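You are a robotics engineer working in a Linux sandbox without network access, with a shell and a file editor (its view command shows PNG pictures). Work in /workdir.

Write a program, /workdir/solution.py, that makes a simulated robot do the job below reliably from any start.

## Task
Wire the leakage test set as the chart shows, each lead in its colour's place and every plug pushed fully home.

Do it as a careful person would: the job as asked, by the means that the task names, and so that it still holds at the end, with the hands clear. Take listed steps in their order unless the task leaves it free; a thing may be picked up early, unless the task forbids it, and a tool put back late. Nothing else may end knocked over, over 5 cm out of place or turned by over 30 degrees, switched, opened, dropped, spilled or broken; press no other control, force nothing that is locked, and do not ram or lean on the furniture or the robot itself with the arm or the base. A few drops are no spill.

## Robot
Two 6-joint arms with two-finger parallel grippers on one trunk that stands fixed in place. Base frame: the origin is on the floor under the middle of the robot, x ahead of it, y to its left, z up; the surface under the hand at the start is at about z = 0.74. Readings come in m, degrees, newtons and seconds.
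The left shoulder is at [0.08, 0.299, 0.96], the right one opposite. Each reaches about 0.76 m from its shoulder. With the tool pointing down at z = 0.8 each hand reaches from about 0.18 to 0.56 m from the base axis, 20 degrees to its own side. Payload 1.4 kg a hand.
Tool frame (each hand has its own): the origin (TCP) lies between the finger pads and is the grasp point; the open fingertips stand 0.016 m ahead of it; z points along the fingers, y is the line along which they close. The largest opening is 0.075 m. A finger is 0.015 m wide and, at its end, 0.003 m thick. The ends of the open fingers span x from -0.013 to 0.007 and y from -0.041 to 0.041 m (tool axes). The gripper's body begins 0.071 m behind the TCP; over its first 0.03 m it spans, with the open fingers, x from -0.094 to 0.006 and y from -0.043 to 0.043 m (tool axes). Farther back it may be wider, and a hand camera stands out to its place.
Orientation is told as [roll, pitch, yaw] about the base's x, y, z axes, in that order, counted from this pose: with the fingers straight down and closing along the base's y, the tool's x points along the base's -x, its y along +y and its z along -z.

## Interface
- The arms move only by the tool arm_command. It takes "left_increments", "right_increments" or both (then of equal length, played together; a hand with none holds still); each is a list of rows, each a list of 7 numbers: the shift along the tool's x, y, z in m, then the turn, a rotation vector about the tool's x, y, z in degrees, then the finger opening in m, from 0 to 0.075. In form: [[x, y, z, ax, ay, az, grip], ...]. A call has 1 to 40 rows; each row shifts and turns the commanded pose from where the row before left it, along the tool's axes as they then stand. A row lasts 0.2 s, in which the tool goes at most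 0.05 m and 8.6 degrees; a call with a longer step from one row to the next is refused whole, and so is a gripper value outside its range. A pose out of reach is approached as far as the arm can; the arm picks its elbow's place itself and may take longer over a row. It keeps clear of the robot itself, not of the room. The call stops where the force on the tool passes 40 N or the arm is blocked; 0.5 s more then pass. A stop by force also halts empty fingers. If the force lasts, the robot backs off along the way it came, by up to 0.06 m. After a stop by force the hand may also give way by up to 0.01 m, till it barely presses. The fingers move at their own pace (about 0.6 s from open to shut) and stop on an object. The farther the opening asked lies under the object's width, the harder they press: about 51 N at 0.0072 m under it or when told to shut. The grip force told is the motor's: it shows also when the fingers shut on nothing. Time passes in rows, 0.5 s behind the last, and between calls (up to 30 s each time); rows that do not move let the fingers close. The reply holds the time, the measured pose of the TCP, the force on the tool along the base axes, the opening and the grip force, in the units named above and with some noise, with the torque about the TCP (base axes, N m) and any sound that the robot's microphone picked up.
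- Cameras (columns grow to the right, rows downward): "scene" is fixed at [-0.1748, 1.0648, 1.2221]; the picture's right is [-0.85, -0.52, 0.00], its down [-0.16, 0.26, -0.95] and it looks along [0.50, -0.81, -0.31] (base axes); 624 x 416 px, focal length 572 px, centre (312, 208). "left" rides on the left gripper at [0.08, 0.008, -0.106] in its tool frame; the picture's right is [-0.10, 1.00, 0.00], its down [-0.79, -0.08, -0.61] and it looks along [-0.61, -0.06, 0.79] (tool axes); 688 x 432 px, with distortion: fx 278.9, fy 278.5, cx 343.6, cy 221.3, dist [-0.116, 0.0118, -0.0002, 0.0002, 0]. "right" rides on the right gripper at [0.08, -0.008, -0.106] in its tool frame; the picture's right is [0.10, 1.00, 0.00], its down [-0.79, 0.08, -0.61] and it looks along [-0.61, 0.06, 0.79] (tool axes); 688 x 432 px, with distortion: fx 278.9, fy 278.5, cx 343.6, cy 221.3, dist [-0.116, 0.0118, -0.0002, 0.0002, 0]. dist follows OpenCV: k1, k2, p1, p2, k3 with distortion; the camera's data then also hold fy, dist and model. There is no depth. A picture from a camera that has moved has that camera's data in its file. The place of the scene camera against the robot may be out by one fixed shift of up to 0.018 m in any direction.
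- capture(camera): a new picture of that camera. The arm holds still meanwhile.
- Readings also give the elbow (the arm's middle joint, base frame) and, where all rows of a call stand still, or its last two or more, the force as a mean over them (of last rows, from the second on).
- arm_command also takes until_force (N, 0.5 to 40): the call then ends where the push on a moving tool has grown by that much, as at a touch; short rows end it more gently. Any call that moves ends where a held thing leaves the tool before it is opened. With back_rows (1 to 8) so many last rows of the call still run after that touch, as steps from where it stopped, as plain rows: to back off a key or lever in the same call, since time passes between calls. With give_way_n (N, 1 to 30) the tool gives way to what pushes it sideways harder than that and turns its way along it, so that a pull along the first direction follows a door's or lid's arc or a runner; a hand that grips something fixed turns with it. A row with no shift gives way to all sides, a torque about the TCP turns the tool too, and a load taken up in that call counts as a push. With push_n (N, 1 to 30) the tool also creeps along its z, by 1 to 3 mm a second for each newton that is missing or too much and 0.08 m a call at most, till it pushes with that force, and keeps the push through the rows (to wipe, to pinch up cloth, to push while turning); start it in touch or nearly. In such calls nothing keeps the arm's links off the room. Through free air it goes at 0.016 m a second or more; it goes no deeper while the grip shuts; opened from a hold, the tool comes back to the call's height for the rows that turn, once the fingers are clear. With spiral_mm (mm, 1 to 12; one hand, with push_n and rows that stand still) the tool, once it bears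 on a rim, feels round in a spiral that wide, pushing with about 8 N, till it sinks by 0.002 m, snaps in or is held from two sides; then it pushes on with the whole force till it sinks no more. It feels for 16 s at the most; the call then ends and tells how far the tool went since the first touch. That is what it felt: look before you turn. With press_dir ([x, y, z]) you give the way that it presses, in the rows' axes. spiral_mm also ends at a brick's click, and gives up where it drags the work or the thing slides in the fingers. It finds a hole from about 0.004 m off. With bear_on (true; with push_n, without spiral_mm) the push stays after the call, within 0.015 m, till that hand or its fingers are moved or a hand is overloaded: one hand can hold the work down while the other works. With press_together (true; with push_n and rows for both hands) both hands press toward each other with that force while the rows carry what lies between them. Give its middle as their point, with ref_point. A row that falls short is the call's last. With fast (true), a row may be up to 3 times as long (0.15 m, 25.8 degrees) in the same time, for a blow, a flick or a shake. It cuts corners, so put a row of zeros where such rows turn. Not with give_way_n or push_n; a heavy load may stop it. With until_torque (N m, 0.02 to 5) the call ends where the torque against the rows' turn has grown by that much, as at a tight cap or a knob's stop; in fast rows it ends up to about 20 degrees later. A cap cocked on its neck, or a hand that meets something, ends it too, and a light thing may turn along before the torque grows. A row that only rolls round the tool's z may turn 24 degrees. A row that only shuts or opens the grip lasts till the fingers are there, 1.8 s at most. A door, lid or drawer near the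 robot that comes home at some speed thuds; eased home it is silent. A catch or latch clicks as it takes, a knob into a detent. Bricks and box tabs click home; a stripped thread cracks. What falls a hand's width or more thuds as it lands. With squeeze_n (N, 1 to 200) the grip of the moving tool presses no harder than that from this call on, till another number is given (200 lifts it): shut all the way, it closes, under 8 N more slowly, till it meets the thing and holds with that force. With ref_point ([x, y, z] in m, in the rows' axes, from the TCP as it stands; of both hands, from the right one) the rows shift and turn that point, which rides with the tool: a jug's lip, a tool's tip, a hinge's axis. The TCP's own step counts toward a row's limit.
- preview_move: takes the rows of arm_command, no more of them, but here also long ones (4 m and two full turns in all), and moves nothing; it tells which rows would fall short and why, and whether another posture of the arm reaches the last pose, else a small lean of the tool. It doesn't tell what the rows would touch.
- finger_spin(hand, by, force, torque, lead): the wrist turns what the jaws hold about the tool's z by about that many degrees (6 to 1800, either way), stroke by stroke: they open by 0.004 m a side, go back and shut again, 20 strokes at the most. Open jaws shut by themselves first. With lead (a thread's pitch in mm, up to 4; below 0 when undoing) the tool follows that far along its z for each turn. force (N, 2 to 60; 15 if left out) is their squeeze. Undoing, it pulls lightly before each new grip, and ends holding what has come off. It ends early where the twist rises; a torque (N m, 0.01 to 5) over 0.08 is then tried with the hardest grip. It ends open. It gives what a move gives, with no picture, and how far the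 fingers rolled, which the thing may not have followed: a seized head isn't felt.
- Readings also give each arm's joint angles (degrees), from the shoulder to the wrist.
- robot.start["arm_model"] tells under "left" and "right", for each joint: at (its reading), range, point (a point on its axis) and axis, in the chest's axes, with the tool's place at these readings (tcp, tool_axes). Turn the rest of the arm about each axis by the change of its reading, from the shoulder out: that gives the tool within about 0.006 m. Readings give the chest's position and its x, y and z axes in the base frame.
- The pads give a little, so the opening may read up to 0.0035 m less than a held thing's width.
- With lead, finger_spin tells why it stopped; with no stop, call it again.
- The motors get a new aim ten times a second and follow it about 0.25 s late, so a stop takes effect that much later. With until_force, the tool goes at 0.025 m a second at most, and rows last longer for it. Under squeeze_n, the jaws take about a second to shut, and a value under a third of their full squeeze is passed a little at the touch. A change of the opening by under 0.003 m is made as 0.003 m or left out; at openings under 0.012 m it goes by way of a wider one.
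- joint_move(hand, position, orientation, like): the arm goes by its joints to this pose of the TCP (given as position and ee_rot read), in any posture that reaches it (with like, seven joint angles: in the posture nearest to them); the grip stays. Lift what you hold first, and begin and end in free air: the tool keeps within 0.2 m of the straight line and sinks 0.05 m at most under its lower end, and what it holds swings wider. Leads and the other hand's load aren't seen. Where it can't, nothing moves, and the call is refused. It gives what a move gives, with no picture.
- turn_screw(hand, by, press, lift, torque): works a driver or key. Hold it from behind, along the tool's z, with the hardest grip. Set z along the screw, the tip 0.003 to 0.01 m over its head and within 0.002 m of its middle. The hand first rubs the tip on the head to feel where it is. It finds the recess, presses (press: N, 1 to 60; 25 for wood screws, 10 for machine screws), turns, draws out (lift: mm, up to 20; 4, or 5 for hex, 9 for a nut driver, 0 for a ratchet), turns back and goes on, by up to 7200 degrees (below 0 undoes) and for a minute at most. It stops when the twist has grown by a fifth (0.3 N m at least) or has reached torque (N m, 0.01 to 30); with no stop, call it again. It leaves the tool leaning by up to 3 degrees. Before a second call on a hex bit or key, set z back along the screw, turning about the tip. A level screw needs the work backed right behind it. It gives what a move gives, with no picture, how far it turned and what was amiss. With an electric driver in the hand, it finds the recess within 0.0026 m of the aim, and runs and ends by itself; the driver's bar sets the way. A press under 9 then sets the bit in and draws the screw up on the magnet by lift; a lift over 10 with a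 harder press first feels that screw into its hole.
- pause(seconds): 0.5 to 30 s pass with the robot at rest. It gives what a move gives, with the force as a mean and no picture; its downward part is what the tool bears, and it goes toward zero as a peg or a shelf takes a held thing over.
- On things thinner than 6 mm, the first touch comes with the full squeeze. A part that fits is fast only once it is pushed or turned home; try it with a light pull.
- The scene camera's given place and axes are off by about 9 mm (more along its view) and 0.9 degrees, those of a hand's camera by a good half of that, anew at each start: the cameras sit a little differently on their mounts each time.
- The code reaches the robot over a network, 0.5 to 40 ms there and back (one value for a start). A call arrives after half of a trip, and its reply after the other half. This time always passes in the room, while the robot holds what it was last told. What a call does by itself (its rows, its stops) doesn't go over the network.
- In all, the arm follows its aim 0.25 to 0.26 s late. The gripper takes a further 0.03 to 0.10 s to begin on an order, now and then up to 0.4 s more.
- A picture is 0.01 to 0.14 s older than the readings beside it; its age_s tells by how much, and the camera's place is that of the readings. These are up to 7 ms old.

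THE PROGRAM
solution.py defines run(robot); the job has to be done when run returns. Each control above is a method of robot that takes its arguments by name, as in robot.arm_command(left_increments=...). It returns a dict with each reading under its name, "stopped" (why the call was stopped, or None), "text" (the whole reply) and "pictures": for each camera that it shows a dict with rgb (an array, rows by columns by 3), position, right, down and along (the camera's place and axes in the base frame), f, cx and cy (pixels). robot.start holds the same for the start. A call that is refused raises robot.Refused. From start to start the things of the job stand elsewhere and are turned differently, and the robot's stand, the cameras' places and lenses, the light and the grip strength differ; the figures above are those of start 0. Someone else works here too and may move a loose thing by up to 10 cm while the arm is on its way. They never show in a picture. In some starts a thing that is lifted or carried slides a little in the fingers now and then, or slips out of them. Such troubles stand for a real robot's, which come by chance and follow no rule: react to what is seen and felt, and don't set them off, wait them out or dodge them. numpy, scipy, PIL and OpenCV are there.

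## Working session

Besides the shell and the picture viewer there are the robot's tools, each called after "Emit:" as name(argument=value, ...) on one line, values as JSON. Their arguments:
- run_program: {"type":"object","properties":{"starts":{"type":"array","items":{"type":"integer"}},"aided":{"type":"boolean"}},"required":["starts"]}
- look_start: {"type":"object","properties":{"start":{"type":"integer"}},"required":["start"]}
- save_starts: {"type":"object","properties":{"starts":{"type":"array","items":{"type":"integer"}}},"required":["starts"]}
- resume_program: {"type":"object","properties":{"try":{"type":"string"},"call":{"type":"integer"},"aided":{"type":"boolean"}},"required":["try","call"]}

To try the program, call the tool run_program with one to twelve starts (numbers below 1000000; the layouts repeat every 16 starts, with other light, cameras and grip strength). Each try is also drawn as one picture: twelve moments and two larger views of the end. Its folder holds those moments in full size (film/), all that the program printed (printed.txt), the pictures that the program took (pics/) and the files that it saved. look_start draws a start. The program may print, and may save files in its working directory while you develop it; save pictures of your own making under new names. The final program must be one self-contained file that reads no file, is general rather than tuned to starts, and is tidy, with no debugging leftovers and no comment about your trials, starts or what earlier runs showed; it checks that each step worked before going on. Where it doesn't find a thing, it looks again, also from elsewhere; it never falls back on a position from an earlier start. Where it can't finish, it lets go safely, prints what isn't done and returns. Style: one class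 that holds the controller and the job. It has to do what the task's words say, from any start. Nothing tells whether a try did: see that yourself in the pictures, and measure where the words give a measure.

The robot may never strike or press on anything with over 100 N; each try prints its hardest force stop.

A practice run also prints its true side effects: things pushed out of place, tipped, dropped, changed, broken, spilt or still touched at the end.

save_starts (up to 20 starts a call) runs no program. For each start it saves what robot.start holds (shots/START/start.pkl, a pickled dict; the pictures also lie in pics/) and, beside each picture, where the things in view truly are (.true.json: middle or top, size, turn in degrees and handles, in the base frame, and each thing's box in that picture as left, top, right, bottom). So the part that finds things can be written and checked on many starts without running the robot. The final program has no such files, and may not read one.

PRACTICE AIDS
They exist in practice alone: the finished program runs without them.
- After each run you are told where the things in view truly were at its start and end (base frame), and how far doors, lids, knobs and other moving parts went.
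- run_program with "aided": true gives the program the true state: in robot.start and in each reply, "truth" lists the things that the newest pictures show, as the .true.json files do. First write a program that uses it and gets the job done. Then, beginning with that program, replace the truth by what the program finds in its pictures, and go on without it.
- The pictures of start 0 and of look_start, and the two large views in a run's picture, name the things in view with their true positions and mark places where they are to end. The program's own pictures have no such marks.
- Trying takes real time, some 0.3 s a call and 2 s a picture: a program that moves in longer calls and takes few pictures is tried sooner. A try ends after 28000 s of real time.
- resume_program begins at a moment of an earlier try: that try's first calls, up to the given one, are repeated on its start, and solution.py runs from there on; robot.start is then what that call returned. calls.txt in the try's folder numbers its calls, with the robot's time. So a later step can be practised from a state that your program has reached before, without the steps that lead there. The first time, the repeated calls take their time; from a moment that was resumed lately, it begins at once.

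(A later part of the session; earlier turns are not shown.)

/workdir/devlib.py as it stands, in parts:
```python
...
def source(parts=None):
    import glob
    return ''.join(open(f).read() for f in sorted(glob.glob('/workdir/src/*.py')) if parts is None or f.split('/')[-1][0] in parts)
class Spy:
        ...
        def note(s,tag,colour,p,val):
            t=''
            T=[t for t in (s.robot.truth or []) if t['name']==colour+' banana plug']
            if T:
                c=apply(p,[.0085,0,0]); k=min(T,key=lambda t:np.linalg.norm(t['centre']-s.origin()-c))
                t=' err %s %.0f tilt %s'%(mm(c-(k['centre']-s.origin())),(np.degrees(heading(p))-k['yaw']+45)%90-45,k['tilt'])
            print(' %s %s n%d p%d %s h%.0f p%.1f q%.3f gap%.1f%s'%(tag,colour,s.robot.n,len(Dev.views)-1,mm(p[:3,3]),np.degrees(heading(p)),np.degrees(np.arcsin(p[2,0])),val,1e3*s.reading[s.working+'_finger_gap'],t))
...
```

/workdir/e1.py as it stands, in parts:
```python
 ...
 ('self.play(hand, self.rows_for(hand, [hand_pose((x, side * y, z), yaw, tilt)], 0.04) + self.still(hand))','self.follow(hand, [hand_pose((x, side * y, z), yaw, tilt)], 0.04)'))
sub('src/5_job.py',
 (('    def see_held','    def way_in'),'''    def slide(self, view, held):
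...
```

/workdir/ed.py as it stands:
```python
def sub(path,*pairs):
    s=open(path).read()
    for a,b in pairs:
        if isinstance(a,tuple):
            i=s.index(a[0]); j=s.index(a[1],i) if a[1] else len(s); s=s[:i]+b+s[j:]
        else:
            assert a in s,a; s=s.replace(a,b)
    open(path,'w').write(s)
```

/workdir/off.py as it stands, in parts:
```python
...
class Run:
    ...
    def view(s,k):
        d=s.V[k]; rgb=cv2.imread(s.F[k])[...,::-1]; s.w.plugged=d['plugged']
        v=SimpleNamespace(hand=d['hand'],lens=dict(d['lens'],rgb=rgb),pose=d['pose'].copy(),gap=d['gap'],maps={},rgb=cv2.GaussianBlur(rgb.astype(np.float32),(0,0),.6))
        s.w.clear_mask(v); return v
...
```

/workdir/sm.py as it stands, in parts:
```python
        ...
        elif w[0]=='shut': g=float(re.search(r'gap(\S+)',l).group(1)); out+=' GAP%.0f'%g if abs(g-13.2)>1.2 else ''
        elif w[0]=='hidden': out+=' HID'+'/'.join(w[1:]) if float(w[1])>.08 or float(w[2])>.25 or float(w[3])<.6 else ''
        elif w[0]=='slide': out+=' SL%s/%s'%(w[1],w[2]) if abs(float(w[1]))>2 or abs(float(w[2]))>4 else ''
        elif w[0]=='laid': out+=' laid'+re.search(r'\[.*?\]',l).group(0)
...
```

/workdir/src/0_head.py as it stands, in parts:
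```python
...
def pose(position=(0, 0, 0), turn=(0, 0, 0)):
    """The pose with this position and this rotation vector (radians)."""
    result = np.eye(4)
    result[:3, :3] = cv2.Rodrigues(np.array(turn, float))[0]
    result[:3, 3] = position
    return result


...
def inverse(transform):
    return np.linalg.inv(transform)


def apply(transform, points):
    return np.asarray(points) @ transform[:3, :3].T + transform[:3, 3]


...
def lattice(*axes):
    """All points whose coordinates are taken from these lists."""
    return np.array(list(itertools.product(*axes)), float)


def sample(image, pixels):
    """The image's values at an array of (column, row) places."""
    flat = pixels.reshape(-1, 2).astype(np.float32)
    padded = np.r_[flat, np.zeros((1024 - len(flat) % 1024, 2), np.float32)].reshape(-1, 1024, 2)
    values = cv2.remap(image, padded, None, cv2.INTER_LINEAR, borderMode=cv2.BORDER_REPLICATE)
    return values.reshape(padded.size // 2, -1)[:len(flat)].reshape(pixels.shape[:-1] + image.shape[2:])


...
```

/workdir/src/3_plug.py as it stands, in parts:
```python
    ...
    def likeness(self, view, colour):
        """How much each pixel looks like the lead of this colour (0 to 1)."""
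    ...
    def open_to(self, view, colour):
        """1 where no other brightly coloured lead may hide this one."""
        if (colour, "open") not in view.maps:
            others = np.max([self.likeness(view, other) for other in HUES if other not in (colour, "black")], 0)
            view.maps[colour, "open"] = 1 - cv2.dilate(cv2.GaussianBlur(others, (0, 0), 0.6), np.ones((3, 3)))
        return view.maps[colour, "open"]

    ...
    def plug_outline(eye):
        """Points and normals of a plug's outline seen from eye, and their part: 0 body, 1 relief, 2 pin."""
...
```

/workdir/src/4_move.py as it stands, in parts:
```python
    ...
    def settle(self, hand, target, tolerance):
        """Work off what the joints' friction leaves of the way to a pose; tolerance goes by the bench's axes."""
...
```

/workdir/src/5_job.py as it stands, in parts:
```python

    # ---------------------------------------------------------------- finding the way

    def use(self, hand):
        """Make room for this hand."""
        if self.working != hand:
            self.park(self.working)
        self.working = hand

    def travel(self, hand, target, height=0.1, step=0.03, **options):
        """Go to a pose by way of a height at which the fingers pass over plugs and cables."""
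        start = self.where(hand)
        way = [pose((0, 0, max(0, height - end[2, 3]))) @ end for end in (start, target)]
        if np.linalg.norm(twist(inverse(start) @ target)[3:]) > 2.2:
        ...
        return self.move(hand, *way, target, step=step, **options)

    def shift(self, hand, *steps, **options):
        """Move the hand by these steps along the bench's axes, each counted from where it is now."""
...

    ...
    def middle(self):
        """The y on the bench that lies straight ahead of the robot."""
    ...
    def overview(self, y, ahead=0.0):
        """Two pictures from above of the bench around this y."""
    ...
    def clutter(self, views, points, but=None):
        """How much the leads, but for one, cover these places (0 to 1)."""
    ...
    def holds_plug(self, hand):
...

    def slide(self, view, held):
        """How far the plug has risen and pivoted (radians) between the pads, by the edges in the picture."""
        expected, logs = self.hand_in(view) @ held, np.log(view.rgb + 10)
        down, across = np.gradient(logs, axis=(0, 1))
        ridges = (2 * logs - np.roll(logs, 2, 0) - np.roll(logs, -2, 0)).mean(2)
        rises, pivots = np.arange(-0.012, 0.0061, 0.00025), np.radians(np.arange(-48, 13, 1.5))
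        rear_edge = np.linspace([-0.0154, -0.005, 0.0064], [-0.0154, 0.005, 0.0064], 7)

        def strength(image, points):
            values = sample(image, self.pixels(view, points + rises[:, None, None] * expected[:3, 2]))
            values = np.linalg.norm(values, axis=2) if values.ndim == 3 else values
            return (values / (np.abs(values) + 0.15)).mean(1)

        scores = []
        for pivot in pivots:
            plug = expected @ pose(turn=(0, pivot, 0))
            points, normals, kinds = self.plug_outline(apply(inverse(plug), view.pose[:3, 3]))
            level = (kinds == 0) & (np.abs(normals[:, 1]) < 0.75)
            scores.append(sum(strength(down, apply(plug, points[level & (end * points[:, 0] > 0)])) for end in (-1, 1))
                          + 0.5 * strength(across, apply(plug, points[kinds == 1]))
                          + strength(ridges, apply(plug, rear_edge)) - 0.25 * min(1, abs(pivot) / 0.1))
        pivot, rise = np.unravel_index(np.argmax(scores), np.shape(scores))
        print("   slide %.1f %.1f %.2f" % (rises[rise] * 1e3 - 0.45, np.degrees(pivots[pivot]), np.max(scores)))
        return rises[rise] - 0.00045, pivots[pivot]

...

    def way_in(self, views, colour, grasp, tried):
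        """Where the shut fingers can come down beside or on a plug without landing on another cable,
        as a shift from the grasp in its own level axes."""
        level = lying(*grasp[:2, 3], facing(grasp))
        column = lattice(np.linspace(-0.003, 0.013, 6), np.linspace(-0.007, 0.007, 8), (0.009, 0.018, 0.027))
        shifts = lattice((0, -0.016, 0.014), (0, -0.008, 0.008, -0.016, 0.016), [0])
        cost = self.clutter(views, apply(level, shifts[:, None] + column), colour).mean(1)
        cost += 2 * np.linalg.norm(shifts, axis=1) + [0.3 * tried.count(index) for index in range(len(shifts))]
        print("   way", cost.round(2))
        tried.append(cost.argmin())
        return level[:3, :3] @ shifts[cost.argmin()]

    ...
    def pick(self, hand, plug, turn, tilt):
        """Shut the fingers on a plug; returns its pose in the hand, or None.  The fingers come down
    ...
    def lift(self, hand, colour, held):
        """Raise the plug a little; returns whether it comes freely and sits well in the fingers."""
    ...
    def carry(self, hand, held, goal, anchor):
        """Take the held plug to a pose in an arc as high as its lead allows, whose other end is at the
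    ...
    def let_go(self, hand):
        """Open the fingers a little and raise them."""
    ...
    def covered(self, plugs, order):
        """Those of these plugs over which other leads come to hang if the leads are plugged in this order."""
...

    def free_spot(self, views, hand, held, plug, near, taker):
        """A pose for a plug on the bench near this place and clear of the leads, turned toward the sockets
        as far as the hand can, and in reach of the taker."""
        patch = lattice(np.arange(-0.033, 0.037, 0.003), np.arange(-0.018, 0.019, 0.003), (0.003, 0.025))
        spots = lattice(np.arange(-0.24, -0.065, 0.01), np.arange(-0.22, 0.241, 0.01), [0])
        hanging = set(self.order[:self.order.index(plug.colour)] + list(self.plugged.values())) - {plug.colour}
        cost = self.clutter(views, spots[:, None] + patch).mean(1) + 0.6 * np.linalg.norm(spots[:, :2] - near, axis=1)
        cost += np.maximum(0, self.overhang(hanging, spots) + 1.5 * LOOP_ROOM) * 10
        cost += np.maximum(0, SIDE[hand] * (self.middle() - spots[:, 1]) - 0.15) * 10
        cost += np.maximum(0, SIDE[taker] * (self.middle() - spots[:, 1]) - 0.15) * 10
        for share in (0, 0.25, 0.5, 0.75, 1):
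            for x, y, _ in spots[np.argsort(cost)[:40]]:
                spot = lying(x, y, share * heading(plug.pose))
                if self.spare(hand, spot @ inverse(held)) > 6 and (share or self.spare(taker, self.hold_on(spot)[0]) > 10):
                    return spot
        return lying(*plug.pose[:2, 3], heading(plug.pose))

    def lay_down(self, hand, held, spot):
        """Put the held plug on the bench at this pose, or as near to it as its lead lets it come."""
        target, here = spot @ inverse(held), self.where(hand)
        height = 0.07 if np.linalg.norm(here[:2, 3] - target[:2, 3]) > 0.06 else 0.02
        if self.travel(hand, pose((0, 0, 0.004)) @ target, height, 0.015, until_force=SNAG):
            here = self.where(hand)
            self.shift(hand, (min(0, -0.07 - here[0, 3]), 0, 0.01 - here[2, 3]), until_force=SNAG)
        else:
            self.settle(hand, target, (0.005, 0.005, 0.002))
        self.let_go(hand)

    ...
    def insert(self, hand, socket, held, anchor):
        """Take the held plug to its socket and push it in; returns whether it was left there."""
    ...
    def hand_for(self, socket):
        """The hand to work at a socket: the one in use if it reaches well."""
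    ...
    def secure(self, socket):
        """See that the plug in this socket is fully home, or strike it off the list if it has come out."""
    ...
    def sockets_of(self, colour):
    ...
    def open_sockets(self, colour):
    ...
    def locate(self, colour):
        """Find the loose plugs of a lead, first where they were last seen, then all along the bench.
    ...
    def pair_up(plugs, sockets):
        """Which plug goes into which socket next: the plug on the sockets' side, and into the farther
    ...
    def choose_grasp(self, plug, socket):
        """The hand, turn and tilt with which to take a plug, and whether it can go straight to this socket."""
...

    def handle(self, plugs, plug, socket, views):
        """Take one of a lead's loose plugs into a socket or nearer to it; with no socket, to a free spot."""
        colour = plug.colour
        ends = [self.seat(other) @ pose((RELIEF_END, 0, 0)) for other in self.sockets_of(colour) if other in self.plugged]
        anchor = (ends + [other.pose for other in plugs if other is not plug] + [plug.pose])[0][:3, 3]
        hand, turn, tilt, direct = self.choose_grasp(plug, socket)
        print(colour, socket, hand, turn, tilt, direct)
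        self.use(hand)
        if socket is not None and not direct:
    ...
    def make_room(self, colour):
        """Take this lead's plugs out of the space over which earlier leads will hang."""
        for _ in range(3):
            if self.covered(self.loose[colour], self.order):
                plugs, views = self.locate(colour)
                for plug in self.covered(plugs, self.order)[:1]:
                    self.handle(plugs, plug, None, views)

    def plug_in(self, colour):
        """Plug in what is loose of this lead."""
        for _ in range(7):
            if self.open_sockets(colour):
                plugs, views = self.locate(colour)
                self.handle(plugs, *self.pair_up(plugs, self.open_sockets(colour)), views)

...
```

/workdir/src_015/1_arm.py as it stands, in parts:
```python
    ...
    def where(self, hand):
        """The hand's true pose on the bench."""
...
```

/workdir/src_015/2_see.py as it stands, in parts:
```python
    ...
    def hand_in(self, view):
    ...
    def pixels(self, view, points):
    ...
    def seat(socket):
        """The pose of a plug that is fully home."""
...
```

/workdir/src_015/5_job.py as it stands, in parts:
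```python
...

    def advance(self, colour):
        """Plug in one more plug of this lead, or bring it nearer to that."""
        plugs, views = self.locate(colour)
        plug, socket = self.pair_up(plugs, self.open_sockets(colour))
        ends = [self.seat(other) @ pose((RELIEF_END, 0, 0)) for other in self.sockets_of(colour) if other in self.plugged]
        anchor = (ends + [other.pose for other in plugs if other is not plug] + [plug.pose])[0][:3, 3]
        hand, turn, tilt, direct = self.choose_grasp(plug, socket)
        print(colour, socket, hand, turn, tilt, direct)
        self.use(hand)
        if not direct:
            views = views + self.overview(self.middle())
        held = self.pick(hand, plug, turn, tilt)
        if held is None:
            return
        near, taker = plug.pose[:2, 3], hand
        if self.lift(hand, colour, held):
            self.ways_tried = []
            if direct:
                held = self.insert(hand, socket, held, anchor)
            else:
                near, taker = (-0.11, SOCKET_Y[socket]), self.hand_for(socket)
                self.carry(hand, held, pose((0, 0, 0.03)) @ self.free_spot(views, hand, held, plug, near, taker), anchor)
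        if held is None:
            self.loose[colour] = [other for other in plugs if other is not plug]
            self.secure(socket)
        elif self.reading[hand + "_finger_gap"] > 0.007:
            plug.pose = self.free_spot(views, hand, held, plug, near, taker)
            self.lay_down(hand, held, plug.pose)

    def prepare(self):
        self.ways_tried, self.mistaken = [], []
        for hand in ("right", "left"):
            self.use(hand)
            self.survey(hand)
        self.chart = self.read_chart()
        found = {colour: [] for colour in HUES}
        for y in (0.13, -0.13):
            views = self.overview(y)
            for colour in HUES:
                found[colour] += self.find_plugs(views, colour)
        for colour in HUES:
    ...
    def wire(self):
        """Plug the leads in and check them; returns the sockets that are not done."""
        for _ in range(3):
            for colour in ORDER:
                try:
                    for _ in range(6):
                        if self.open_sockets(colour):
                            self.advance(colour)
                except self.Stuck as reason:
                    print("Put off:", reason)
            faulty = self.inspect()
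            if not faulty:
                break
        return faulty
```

```bash
cd /workdir; export OMP_NUM_THREADS=1; python3 - <<'EOF'
from ed import sub
sub('src/5_job.py',(('    def slide','    def way_in'),'''    def rise_in_hand(self, view, held):
        """How far the plug has risen between the pads by the edges in the picture, or None if it has pivoted."""
        expected, logs = self.hand_in(view) @ held, np.log(view.rgb + 10)
        down, across = np.gradient(logs, axis=(0, 1))
        ridges = (2 * logs - np.roll(logs, 2, 0) - np.roll(logs, -2, 0)).mean(2)
        rises = np.arange(-0.012, 0.0061, 0.00025)
        rear_edge = np.linspace([-0.0154, -0.005, 0.0064], [-0.0154, 0.005, 0.0064], 7)

        def strength(image, points):
            values = sample(image, self.pixels(view, points + rises[:, None, None] * expected[:3, 2]))
            values = np.linalg.norm(values, axis=2) if values.ndim == 3 else values
            return (values / (np.abs(values) + 0.15)).mean(1)

        outline, whole = {}, {}
        for pivot in range(-48, 4, 3):
            plug = expected @ pose(turn=(0, np.radians(pivot), 0))
            points, normals, kinds = self.plug_outline(apply(inverse(plug), view.pose[:3, 3]))
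            ends = [points[(kinds == 0) & (np.abs(normals[:, 1]) < 0.75) & (end * points[:, 0] > 0)] for end in (-1, 1)]
            outline[pivot] = sum(strength(down, apply(plug, end)) for end in ends)
            outline[pivot] += 0.5 * strength(across, apply(plug, points[kinds == 1]))
            whole[pivot] = (outline[pivot] + strength(ridges, apply(plug, rear_edge))).max()
        print("   slide %.1f %.2f" % (rises[outline[0].argmax()] * 1e3 - 0.45, max(whole[p] for p in whole if p < -6) - max(whole[-3], whole[0], whole[3])))
        if max(whole[pivot] for pivot in whole if pivot < -6) > max(whole[-3], whole[0], whole[3]) + 0.3:
            return None
        return rises[outline[0].argmax()] - 1.5 * RIM

    def see_held(self, view, held, leeway=0.005):
        """The plug's pose in the hand as the picture shows it, or None if it has slid too far or is gone."""
        rise = self.rise_in_hand(view, held)
        if rise is None or abs(rise) > leeway or not self.holds_plug(view.hand):
            return None
        return held @ pose((0, 0, rise * (0.5 if abs(rise) < 0.002 else 1)))

    def held_alone(self, view, colour, held):
        """Whether the held plug is of this colour and no other cable runs over it between the fingers."""
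        top, rear = (self.pixels(view, apply(self.hand_in(view) @ held, face)) for face in (
            lattice(np.linspace(-0.011, 0.011, 9), np.linspace(-0.004, 0.004, 11), [BODY[2]]),
            lattice([-BODY[0]], (-0.0055, -0.004, 0.004, 0.0055), np.linspace(-0.005, 0.005, 5))))
        edges = np.linalg.norm(sample(np.dstack(np.gradient(np.log(view.rgb + 10), axis=(0, 1))), top), axis=1)
        own = colour == "black" or sample(self.likeness(view, colour), rear).mean() > 0.25
        print("   hidden %.2f %.2f %.2f" % (1 - sample(self.open_to(view, colour), top).mean(), (edges > 0.15).mean(), sample(self.likeness(view, colour), rear).mean() + (colour == "black")))
        return own and sample(self.open_to(view, colour), top).mean() > 0.85 and (edges > 0.15).mean() < 0.35

'''))
sub('sm.py',("abs(float(w[2]))>4","float(w[2])>.15"),("float(w[3])<.6","float(w[3])<.45"))
EOF
python3 top.py 017_start0:22,34,120,131,145,151 017_start18:23,35,51
```

```text
(no output)
```

View /workdir/v/m.png

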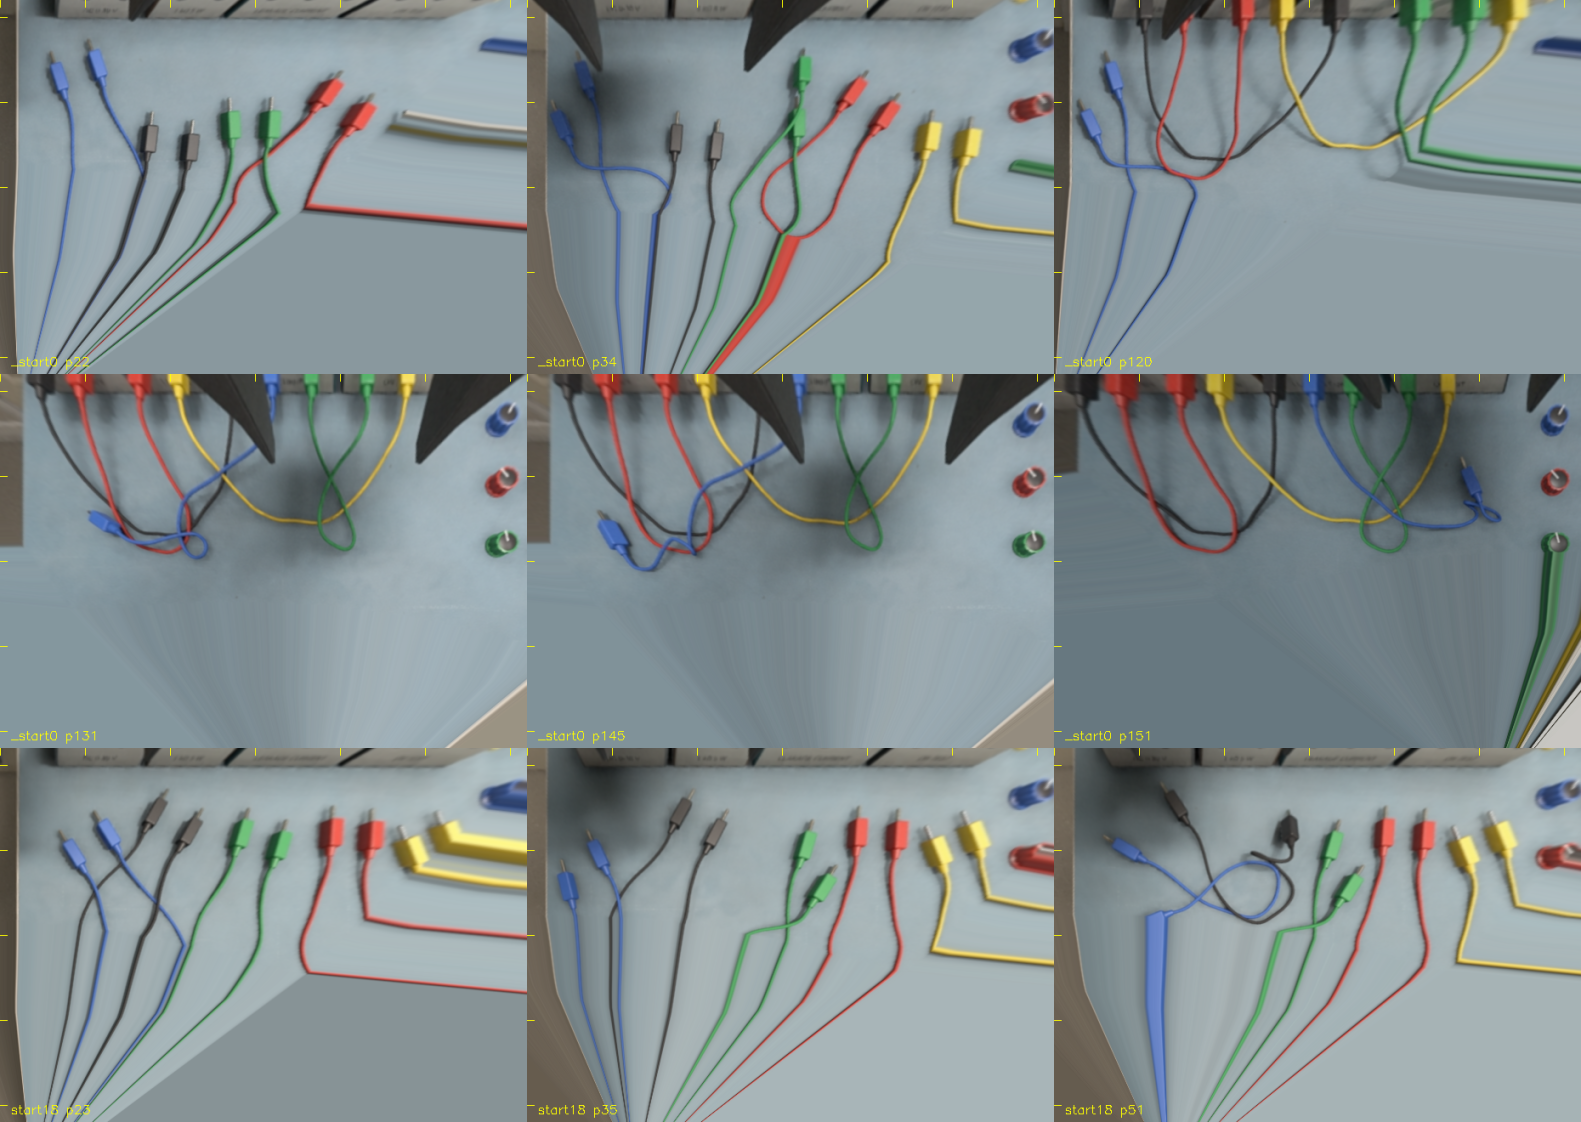

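```bash
cd /workdir; export OMP_NUM_THREADS=1; python3 - <<'EOF'
from ed import sub
sub('src/5_job.py',
('''    def free_spot(self, views, hand, held, plug, near, taker):
        """A pose for a plug on the bench near this place and clear of the leads, turned toward the sockets
        as far as the hand can, and in reach of the taker."""''','''    def free_spot(self, views, hand, held, plug, near, taker, but=None):
        """A pose for a plug on the bench near this place, clear of the leads (but for one) and on its own side
        of its twin, turned toward the sockets as far as the hand can, and in reach of the taker."""'''),
('cost = self.clutter(views, spots[:, None] + patch).mean(1) + 0.6','cost = self.clutter(views, spots[:, None] + patch, but).mean(1) + 0.6'),
('''        cost += np.maximum(0, SIDE[hand] * (self.middle()''','''        for y in [twin.pose[1, 3] for twin in self.loose[plug.colour] if twin is not plug]:
            cost += np.maximum(0, 0.03 - np.sign(plug.pose[1, 3] - y) * (spots[:, 1] - y)) * 10
        cost += np.maximum(0, SIDE[hand] * (self.middle()'''),
(('    def lay_down','    # -------'),'''    def slide_to(self, hand, held, spot):
        """Slide the held plug to this pose on the bench, as far as its lead lets it come, and let go."""
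        target = spot @ inverse(held)
        if not self.travel(hand, pose((0, 0, 0.002)) @ target, 0.008, 0.01, until_force=SNAG):
            self.settle(hand, target, (0.005, 0.005, 0.002))
        self.let_go(hand)

    def lay_down(self, hand, held, spot):
        """Put the held plug on the bench, from behind so that its cable trails it."""
        behind = pose((0, 0, 0.006)) @ spot @ pose((-0.025, 0, 0)) @ inverse(held)
        if self.travel(hand, behind, 0.06, 0.015, until_force=SNAG):
            here = self.where(hand)
            self.shift(hand, (min(0, -0.07 - here[0, 3]), 0, 0.01 - here[2, 3]), until_force=SNAG)
            self.let_go(hand)
        else:
            self.slide_to(hand, held, spot)

'''),
(('    def handle','    def plug_in'),'''    def advance(self, colour):
        """Take one of a lead's loose plugs into its socket, or at least to a better place."""
        plugs, views = self.locate(colour)
        plug, socket = self.pair_up(plugs, self.open_sockets(colour))
        twins = [other for other in plugs if other is not plug]
        ends = [self.seat(other) @ pose((RELIEF_END, 0, 0)) for other in self.sockets_of(colour) if other in self.plugged]
        anchor = (ends + [other.pose for other in twins + [plug]])[0][:3, 3]
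        hand, turn, tilt, direct = self.choose_grasp(plug, socket)
        print(colour, socket, hand, turn, tilt, direct)  # dev
        self.use(hand)
        if not direct:
            views = views + self.overview(self.middle(), -0.05)
        held = self.pick(hand, plug, turn, tilt)
        if held is None:
            return
        near, taker = plug.pose[:2, 3], hand
        if self.lift(hand, colour, held):
            self.ways_tried = []
            if not direct:
                near, taker = (-0.11, SOCKET_Y[socket]), self.hand_for(socket)
                self.carry(hand, held, pose((0, 0, 0.03)) @ self.free_spot(views, hand, held, plug, near, taker), anchor)
            elif self.insert(hand, socket, held, anchor):
                self.plugged[socket], self.loose[colour] = colour, twins
                self.let_go(hand)
                self.secure(socket)
                return
        if self.reading[hand + "_finger_gap"] > 0.007:
            plug.pose = self.free_spot(views, hand, held, plug, near, taker)
            self.lay_down(hand, held, plug.pose)
            self.note("laid", colour, plug.pose, 0)
        else:
            self.let_go(hand)

    def make_room(self, colour):
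        """Slide this lead's plugs out of the space over which earlier leads will hang."""
        for _ in range(3):
            if self.covered(self.loose[colour], self.order):
                plugs, views = self.locate(colour)
                for plug in self.covered(plugs, self.order)[:1]:
                    hand, turn, tilt, _ = self.choose_grasp(plug, None)
                    print(colour, None, hand, turn, tilt, False)  # dev
                    held = self.pick(hand, plug, turn, tilt)
                    if held is not None:
                        plug.pose = self.free_spot(views, hand, held, plug, plug.pose[:2, 3], hand, colour)
                        self.slide_to(hand, held, plug.pose)
                        self.note("laid", colour, plug.pose, 0)
        self.ways_tried = []

'''),
('''                plugs, views = self.locate(colour)
                self.handle(plugs, *self.pair_up(plugs, self.open_sockets(colour)), views)
''','''                self.advance(colour)
'''))
EOF
cat > chk.py <<'EOF'
"""undefined names / attributes check"""
import ast,builtins,sys
from devlib import source
s=open(sys.argv[1]).read() if len(sys.argv)>1 else source(); G={}; exec(s,G); C=G['LeakageSetWiring']; T=ast.parse(s)
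sets={n.attr for n in ast.walk(T) if isinstance(n,ast.Attribute) and isinstance(n.ctx,ast.Store)}
uses={n.attr for n in ast.walk(T) if isinstance(n,ast.Attribute) and isinstance(n.value,ast.Name) and n.value.id=='self'}
print('missing attrs',[a for a in uses if not hasattr(C,a) and a not in sets],'unused methods',[m for m in C.__dict__ if not m.startswith('_') and m not in uses])
names={n.id for n in ast.walk(T) if isinstance(n,ast.Name) and isinstance(n.ctx,ast.Load)}
print('unused globals',[g for g in G if g not in names and not g.startswith('_')])
for f in ast.walk(T):
    if isinstance(f,ast.ClassDef):
        for m in f.body:
            if isinstance(m,ast.FunctionDef):
                loc={n.id for n in ast.walk(m) if isinstance(n,ast.Name) and isinstance(n.ctx,ast.Store)}|{a.arg for a in ast.walk(m) if isinstance(a,ast.arg)}|{n.name for n in ast.walk(m) if isinstance(n,(ast.FunctionDef,ast.ExceptHandler))}
                ld={n.id for n in ast.walk(m) if isinstance(n,ast.Name) and isinstance(n.ctx,ast.Load)}
                bad=[n for n in ld if n not in loc and n not in G and not hasattr(builtins,n)]; un=[n for n in loc-ld if n not in('_','self',m.name)]
                if bad or un: print(m.name,'undefined',bad,'unused',un)
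print('long lines',sum(len(l)>125 for l in s.split('\n')),'total',s.count('\n'))
EOF
python3 chk.py
```

```text
missing attrs ['note'] unused methods ['prepare', 'wire']
unused globals ['LeakageSetWiring']
long lines 8 total 1419
```

Emit:
run_program(starts=[16,31,34,4,9,10], aided=true)

```text
start 16: the program ran to its end; ended at 1092 s after 689 calls; force stops 1, the hardest at 40 N; side effects: none; picture: runs/018_start16/film.png
truly, at the start (base frame, m): blue test lead middle [0.37, 0.304, 0.743]; blue banana plug middle [0.475, 0.361, 0.747], turned -72.0 degrees; blue banana plug middle [0.49, 0.317, 0.747], turned -72.0 degrees; black test lead middle [0.282, 0.244, 0.743]; black banana plug middle [0.404, 0.253, 0.747], turned -97.0 degrees; black banana plug middle [0.394, 0.206, 0.747], turned -97.0 degrees; green test lead middle [0.303, 0.134, 0.744]; green banana plug middle [0.42, 0.159, 0.747], turned -87.0 degrees; green banana plug middle [0.421, 0.113, 0.747], turned -94.0 degrees; red test lead middle [0.346, 0.092, 0.743]; red banana plug middle [0.456, 0.043, 0.747], turned -125.0 degrees; red banana plug middle [0.429, 0.006, 0.747], turned -123.0 degrees; yellow test lead middle [0.286, -0.046, 0.743]; yellow banana plug middle [0.406, -0.042, 0.747], turned -99.0 degrees; yellow banana plug middle [0.398, -0.088, 0.747], turned -99.0 degrees; dial panel middle [0.38, -0.388, 0.768], turned -90.0 degrees
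truly, at the end (base frame, m): blue test lead middle [0.496, -0.019, 0.784]; blue banana plug middle [0.532, 0.098, 0.78], turned -90.0 degrees; blue banana plug middle [0.532, -0.078, 0.78], turned -106.0 degrees; black test lead middle [0.424, 0.239, 0.758]; black banana plug middle [0.532, 0.333, 0.78], turned -90.0 degrees; black banana plug middle [0.532, 0.138, 0.78], turned -90.0 degrees; green test lead middle [0.421, 0.027, 0.763]; green banana plug middle [0.532, 0.058, 0.78], turned -153.0 degrees; green banana plug middle [0.532, 0.002, 0.78], turned -90.0 degrees; red test lead middle [0.417, 0.264, 0.76]; red banana plug middle [0.532, 0.293, 0.78], turned -90.0 degrees; red banana plug middle [0.532, 0.233, 0.78], turned -90.0 degrees; yellow test lead middle [0.43, 0.08, 0.759]; yellow banana plug middle [0.532, 0.193, 0.78], turned -90.0 degrees; yellow banana plug middle [0.532, -0.038, 0.78], turned -90.0 degrees; dial panel middle [0.38, -0.388, 0.768], turned -90.0 degrees
                                                                                                                                                                                                                                                                                                                                                                                                                                                                                                                                                                                                                                                                                                                                                                                                                                                                                                                                                                                                                                                                                                                                                                                                                                                                                                                                                                                                                                           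                                                                                                                                                                                                                                                                                                                                                                                                                                                                                                                                                                                                                                                                                                                                                                                                                                                                                                                                                                                                                                                                                                                                              faulty [9]

start 31: the program ran to its end; ended at 1015 s after 582 calls; force stops 0; side effects: none; picture: runs/018_start31/film.png
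truly, at the start (base frame, m): blue test lead middle [0.287, 0.076, 0.743]; blue banana plug middle [0.391, 0.136, 0.747], turned -71.0 degrees; blue banana plug middle [0.406, 0.092, 0.747], turned -71.0 degrees; black test lead middle [0.376, 0.112, 0.744]; black banana plug middle [0.496, 0.129, 0.747], turned -96.0 degrees; black banana plug middle [0.491, 0.083, 0.747], turned -96.0 degrees; green test lead middle [0.354, 0.003, 0.743]; green banana plug middle [0.471, 0.032, 0.747], turned -87.0 degrees; green banana plug middle [0.473, -0.014, 0.747], turned -87.0 degrees; red test lead middle [0.357, -0.092, 0.743]; red banana plug middle [0.475, -0.114, 0.747], turned -112.0 degrees; red banana plug middle [0.458, -0.156, 0.747], turned -112.0 degrees; yellow test lead middle [0.338, -0.267, 0.743]; yellow banana plug middle [0.458, -0.264, 0.747], turned -100.0 degrees; yellow banana plug middle [0.451, -0.31, 0.747], turned -100.0 degrees; green pointer knob middle [0.36, -0.36, 0.749], turned -75.0 degrees
truly, at the end (base frame, m): blue test lead middle [0.443, -0.189, 0.767]; blue banana plug middle [0.532, -0.278, 0.78], turned -90.0 degrees; blue banana plug middle [0.532, -0.102, 0.78], turned -90.0 degrees; black test lead middle [0.44, 0.042, 0.77]; black banana plug middle [0.532, -0.062, 0.78], turned -90.0 degrees; black banana plug middle [0.532, 0.133, 0.78], turned 75.0 degrees; green test lead middle [0.43, -0.15, 0.759]; green banana plug middle [0.532, -0.198, 0.78], turned -90.0 degrees; green banana plug middle [0.532, -0.142, 0.78], turned -90.0 degrees; red test lead middle [0.42, 0.084, 0.759]; red banana plug middle [0.532, 0.093, 0.78], turned -90.0 degrees; red banana plug middle [0.532, 0.033, 0.78], turned -90.0 degrees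; yellow test lead middle [0.429, -0.123, 0.763]; yellow banana plug middle [0.532, -0.007, 0.78], turned -90.0 degrees; yellow banana plug middle [0.532, -0.238, 0.78], turned -90.0 degrees; yellow switch deck middle [0.357, -0.419, 0.767], turned -110.0 degrees
                                                                                                                                                                                                                                                                                                                                                                                                                                                                                                                                                                                                                                                                                                                                                                                                                                                                                                                                                                                                                                                                                                                                                                                                                                                                                                                                                                                                                                                                                                                                                                                                                                                                                                                                                                                                                                                                                                                                                                                                                                                                                                                                                                                                                        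                                                                                                                                                                                                                                                                                                                                                                  faulty []

start 34: the program ran to its end; ended at 959 s after 627 calls; force stops 0; side effects: none; picture: runs/018_start34/film.png
truly, at the start (base frame, m): blue test lead middle [0.301, 0.216, 0.744]; blue banana plug middle [0.392, 0.296, 0.747], turned -58.0 degrees; blue banana plug middle [0.415, 0.256, 0.747], turned -59.0 degrees; black test lead middle [0.325, 0.231, 0.743]; black banana plug middle [0.439, 0.193, 0.747], turned -119.0 degrees; black banana plug middle [0.417, 0.153, 0.747], turned -120.0 degrees; green test lead middle [0.295, 0.106, 0.743]; green banana plug middle [0.415, 0.094, 0.747], turned -107.0 degrees; green banana plug middle [0.402, 0.05, 0.747], turned -107.0 degrees; red test lead middle [0.298, -0.024, 0.743]; red banana plug middle [0.417, -0.009, 0.747], turned -94.0 degrees; red banana plug middle [0.414, -0.055, 0.747], turned -94.0 degrees; yellow test lead middle [0.29, -0.142, 0.743]; yellow banana plug middle [0.395, -0.098, 0.747], turned -68.0 degrees; yellow banana plug middle [0.412, -0.14, 0.747], turned -68.0 degrees; dial panel middle [0.33, -0.438, 0.768], turned -90.0 degrees
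truly, at the end (base frame, m): blue test lead middle [0.383, -0.048, 0.781]; blue banana plug middle [0.482, -0.128, 0.78], turned -9.0 degrees; blue banana plug middle [0.482, 0.048, 0.78], turned -90.0 degrees; black test lead middle [0.374, 0.185, 0.758]; black banana plug middle [0.482, 0.283, 0.78], turned -90.0 degrees; black banana plug middle [0.482, 0.088, 0.78], turned -90.0 degrees; green test lead middle [0.368, -0.025, 0.757]; green banana plug middle [0.482, 0.008, 0.78], turned -90.0 degrees; green banana plug middle [0.482, -0.048, 0.78], turned -90.0 degrees; red test lead middle [0.367, 0.213, 0.759]; red banana plug middle [0.482, 0.243, 0.78], turned -90.0 degrees; red banana plug middle [0.482, 0.183, 0.78], turned -90.0 degrees; yellow test lead middle [0.38, 0.031, 0.762]; yellow banana plug middle [0.482, 0.143, 0.78], turned -90.0 degrees; yellow banana plug middle [0.482, -0.088, 0.78], turned -90.0 degrees; dial panel middle [0.33, -0.438, 0.768], turned -90.0 degrees
                                                                                                                                                                                                                                                                                                                                                                                                                                                                                                                                                                                                                                                                                                                                                                                                                                                                                                                                                                                                                                                                                                                                                                                                                                                                                                                                                                                                                                          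                                                                                                                                                                                                                                                                                                                                                                                                                                                                                                                                                                                                                                                                                                                                                                                                                                                                                                                                                                                                                                                                                                                                                faulty []

start 4: the program ran to its end; ended at 910 s after 556 calls; force stops 0; side effects: none; picture: runs/018_start4/film.png
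truly, at the start (base frame, m): blue test lead middle [0.329, 0.189, 0.743]; blue banana plug middle [0.418, 0.27, 0.747], turned -58.0 degrees; blue banana plug middle [0.442, 0.231, 0.747], turned -58.0 degrees; black test lead middle [0.285, 0.097, 0.744]; black banana plug middle [0.391, 0.147, 0.747], turned -71.0 degrees; black banana plug middle [0.406, 0.106, 0.747], turned -84.0 degrees; green test lead middle [0.297, 0.074, 0.744]; green banana plug middle [0.42, 0.05, 0.747], turned -112.0 degrees; green banana plug middle [0.39, 0.009, 0.747], turned -108.0 degrees; red test lead middle [0.327, -0.027, 0.743]; red banana plug middle [0.446, -0.043, 0.747], turned -109.0 degrees; red banana plug middle [0.431, -0.086, 0.747], turned -109.0 degrees; yellow test lead middle [0.307, -0.122, 0.743]; yellow banana plug middle [0.421, -0.159, 0.747], turned -119.0 degrees; yellow banana plug middle [0.399, -0.199, 0.747], turned -119.0 degrees; dial panel middle [0.33, -0.488, 0.768], turned -90.0 degrees
truly, at the end (base frame, m): blue test lead middle [0.387, -0.063, 0.798]; blue banana plug middle [0.482, -0.178, 0.78], turned 20.0 degrees; blue banana plug middle [0.482, -0.002, 0.78], turned 90.0 degrees; black test lead middle [0.374, 0.135, 0.758]; black banana plug middle [0.482, 0.233, 0.78], turned -90.0 degrees; black banana plug middle [0.482, 0.038, 0.78], turned -90.0 degrees; green test lead middle [0.368, -0.062, 0.758]; green banana plug middle [0.482, -0.042, 0.78], turned -90.0 degrees; green banana plug middle [0.482, -0.098, 0.78], turned -90.0 degrees; red test lead middle [0.367, 0.162, 0.759]; red banana plug middle [0.482, 0.193, 0.78], turned -90.0 degrees; red banana plug middle [0.482, 0.133, 0.78], turned -90.0 degrees; yellow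 test lead middle [0.379, -0.021, 0.763]; yellow banana plug middle [0.482, 0.093, 0.78], turned -90.0 degrees; yellow banana plug middle [0.482, -0.138, 0.78], turned -90.0 degrees; dial panel middle [0.33, -0.488, 0.768], turned -90.0 degrees
                                                                                                                                                                                                                                                                                                                                                                                                                                                                                                                                                                                                                                                                                                                                                                                                                                                                                                                                                                                                                                                                                                                                                                                                                                                                                                                                                                                                                                                                                                                                                                                                                                                                                                                                                                                                                                                                                                                                                                                                                                                                                                                                                                                                                                           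                                                                                                                                                                                                                                                                                                                                               faulty []

start 9: the program ran to its end; ended at 924 s after 557 calls; force stops 0; side effects: none; picture: runs/018_start9/film.png
truly, at the start (base frame, m): blue test lead middle [0.373, 0.258, 0.743]; blue banana plug middle [0.493, 0.275, 0.747], turned -93.0 degrees; blue banana plug middle [0.49, 0.229, 0.747], turned -93.0 degrees; black test lead middle [0.293, 0.173, 0.743]; black banana plug middle [0.411, 0.155, 0.747], turned -110.0 degrees; black banana plug middle [0.396, 0.111, 0.747], turned -110.0 degrees; green test lead middle [0.358, -0.032, 0.743]; green banana plug middle [0.456, 0.038, 0.747], turned -66.0 degrees; green banana plug middle [0.475, -0.005, 0.747], turned -69.0 degrees; red test lead middle [0.367, -0.086, 0.745]; red banana plug middle [0.483, -0.061, 0.747], turned -87.0 degrees; red banana plug middle [0.485, -0.107, 0.747], turned -89.0 degrees; yellow test lead middle [0.307, -0.181, 0.743]; yellow banana plug middle [0.425, -0.158, 0.747], turned -90.0 degrees; yellow banana plug middle [0.424, -0.204, 0.747], turned -90.0 degrees; green pointer knob middle [0.36, -0.26, 0.749], turned -75.0 degrees
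truly, at the end (base frame, m): blue test lead middle [0.479, -0.126, 0.779]; blue banana plug middle [0.532, -0.178, 0.78], turned -173.0 degrees; blue banana plug middle [0.532, -0.002, 0.78], turned -90.0 degrees; black test lead middle [0.425, 0.133, 0.756]; black banana plug middle [0.532, 0.233, 0.78], turned -90.0 degrees; black banana plug middle [0.532, 0.038, 0.78], turned -90.0 degrees; green test lead middle [0.417, -0.075, 0.759]; green banana plug middle [0.532, -0.042, 0.78], turned -90.0 degrees; green banana plug middle [0.532, -0.098, 0.78], turned -90.0 degrees; red test lead middle [0.417, 0.164, 0.759]; red banana plug middle [0.532, 0.193, 0.78], turned -90.0 degrees; red banana plug middle [0.532, 0.133, 0.78], turned -90.0 degrees; yellow test lead middle [0.429, -0.021, 0.764]; yellow banana plug middle [0.532, 0.093, 0.78], turned -90.0 degrees; yellow banana plug middle [0.532, -0.138, 0.78], turned -90.0 degrees; dial panel middle [0.38, -0.488, 0.768], turned -90.0 degrees
                                                                                                                                                                                                                                                                                                                                                                                                                                                                                                                                                                                                                                                                                                                                                                                                                                                                                                                                                                                                                                                                                                                                                                                                                                                                                                                                                                                                                                    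                                                                                                                                                                                                                                                                                                                                                                                                                                                                                                                                                                                                                                                                                                                                                                                                                                                                                                                                                                                                                                                                                                                                                      faulty []

start 10: the program ran to its end; ended at 1022 s after 652 calls; force stops 0; side effects: none; picture: runs/018_start10/film.png
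truly, at the start (base frame, m): blue test lead middle [0.315, 0.192, 0.743]; blue banana plug middle [0.435, 0.195, 0.747], turned -100.0 degrees; blue banana plug middle [0.428, 0.149, 0.747], turned -100.0 degrees; black test lead middle [0.315, 0.089, 0.743]; black banana plug middle [0.433, 0.114, 0.747], turned -89.0 degrees; black banana plug middle [0.433, 0.068, 0.747], turned -89.0 degrees; green test lead middle [0.287, -0.025, 0.743]; green banana plug middle [0.407, -0.016, 0.747], turned -97.0 degrees; green banana plug middle [0.401, -0.062, 0.747], turned -97.0 degrees; red test lead middle [0.315, -0.15, 0.743]; red banana plug middle [0.425, -0.103, 0.747], turned -78.0 degrees; red banana plug middle [0.435, -0.148, 0.747], turned -78.0 degrees; yellow test lead middle [0.259, -0.186, 0.744]; yellow banana plug middle [0.379, -0.19, 0.747], turned -103.0 degrees; yellow banana plug middle [0.368, -0.235, 0.747], turned -104.0 degrees; green pointer knob middle [0.31, -0.31, 0.749], turned -75.0 degrees
truly, at the end (base frame, m): blue test lead middle [0.304, -0.124, 0.757]; blue banana plug middle [0.255, -0.135, 0.749], turned 88.0 degrees; blue banana plug middle [0.482, -0.052, 0.78], turned -90.0 degrees; black test lead middle [0.375, 0.084, 0.758]; black banana plug middle [0.482, 0.183, 0.78], turned -90.0 degrees; black banana plug middle [0.482, -0.012, 0.78], turned -90.0 degrees; green test lead middle [0.367, -0.125, 0.758]; green banana plug middle [0.482, -0.092, 0.78], turned -90.0 degrees; green banana plug middle [0.482, -0.148, 0.78], turned -90.0 degrees; red test lead middle [0.367, 0.114, 0.759]; red banana plug middle [0.482, 0.143, 0.78], turned -90.0 degrees; red banana plug middle [0.482, 0.083, 0.78], turned -90.0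 degrees; yellow test lead middle [0.379, -0.071, 0.763]; yellow banana plug middle [0.482, 0.043, 0.78], turned -90.0 degrees; yellow banana plug middle [0.482, -0.188, 0.78], turned -90.0 degrees; yellow switch deck middle [0.307, -0.369, 0.767], turned -110.0 degrees
                                                                                                                                                                                                                                                                                                                                                                                                                                                                                                                                                                                                                                                                                                                                                                                                                                                                                                                                                                                                                                                                                                                                                                                                                                                                                                                                                                                                                                                                                                                                                                                                                                                                                                                                                                                                                                                                                                                                                                                                                                                                                                                                                                                                                 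                                                                                                                                                                                                                                                                                                                                                                        faulty [9]
```

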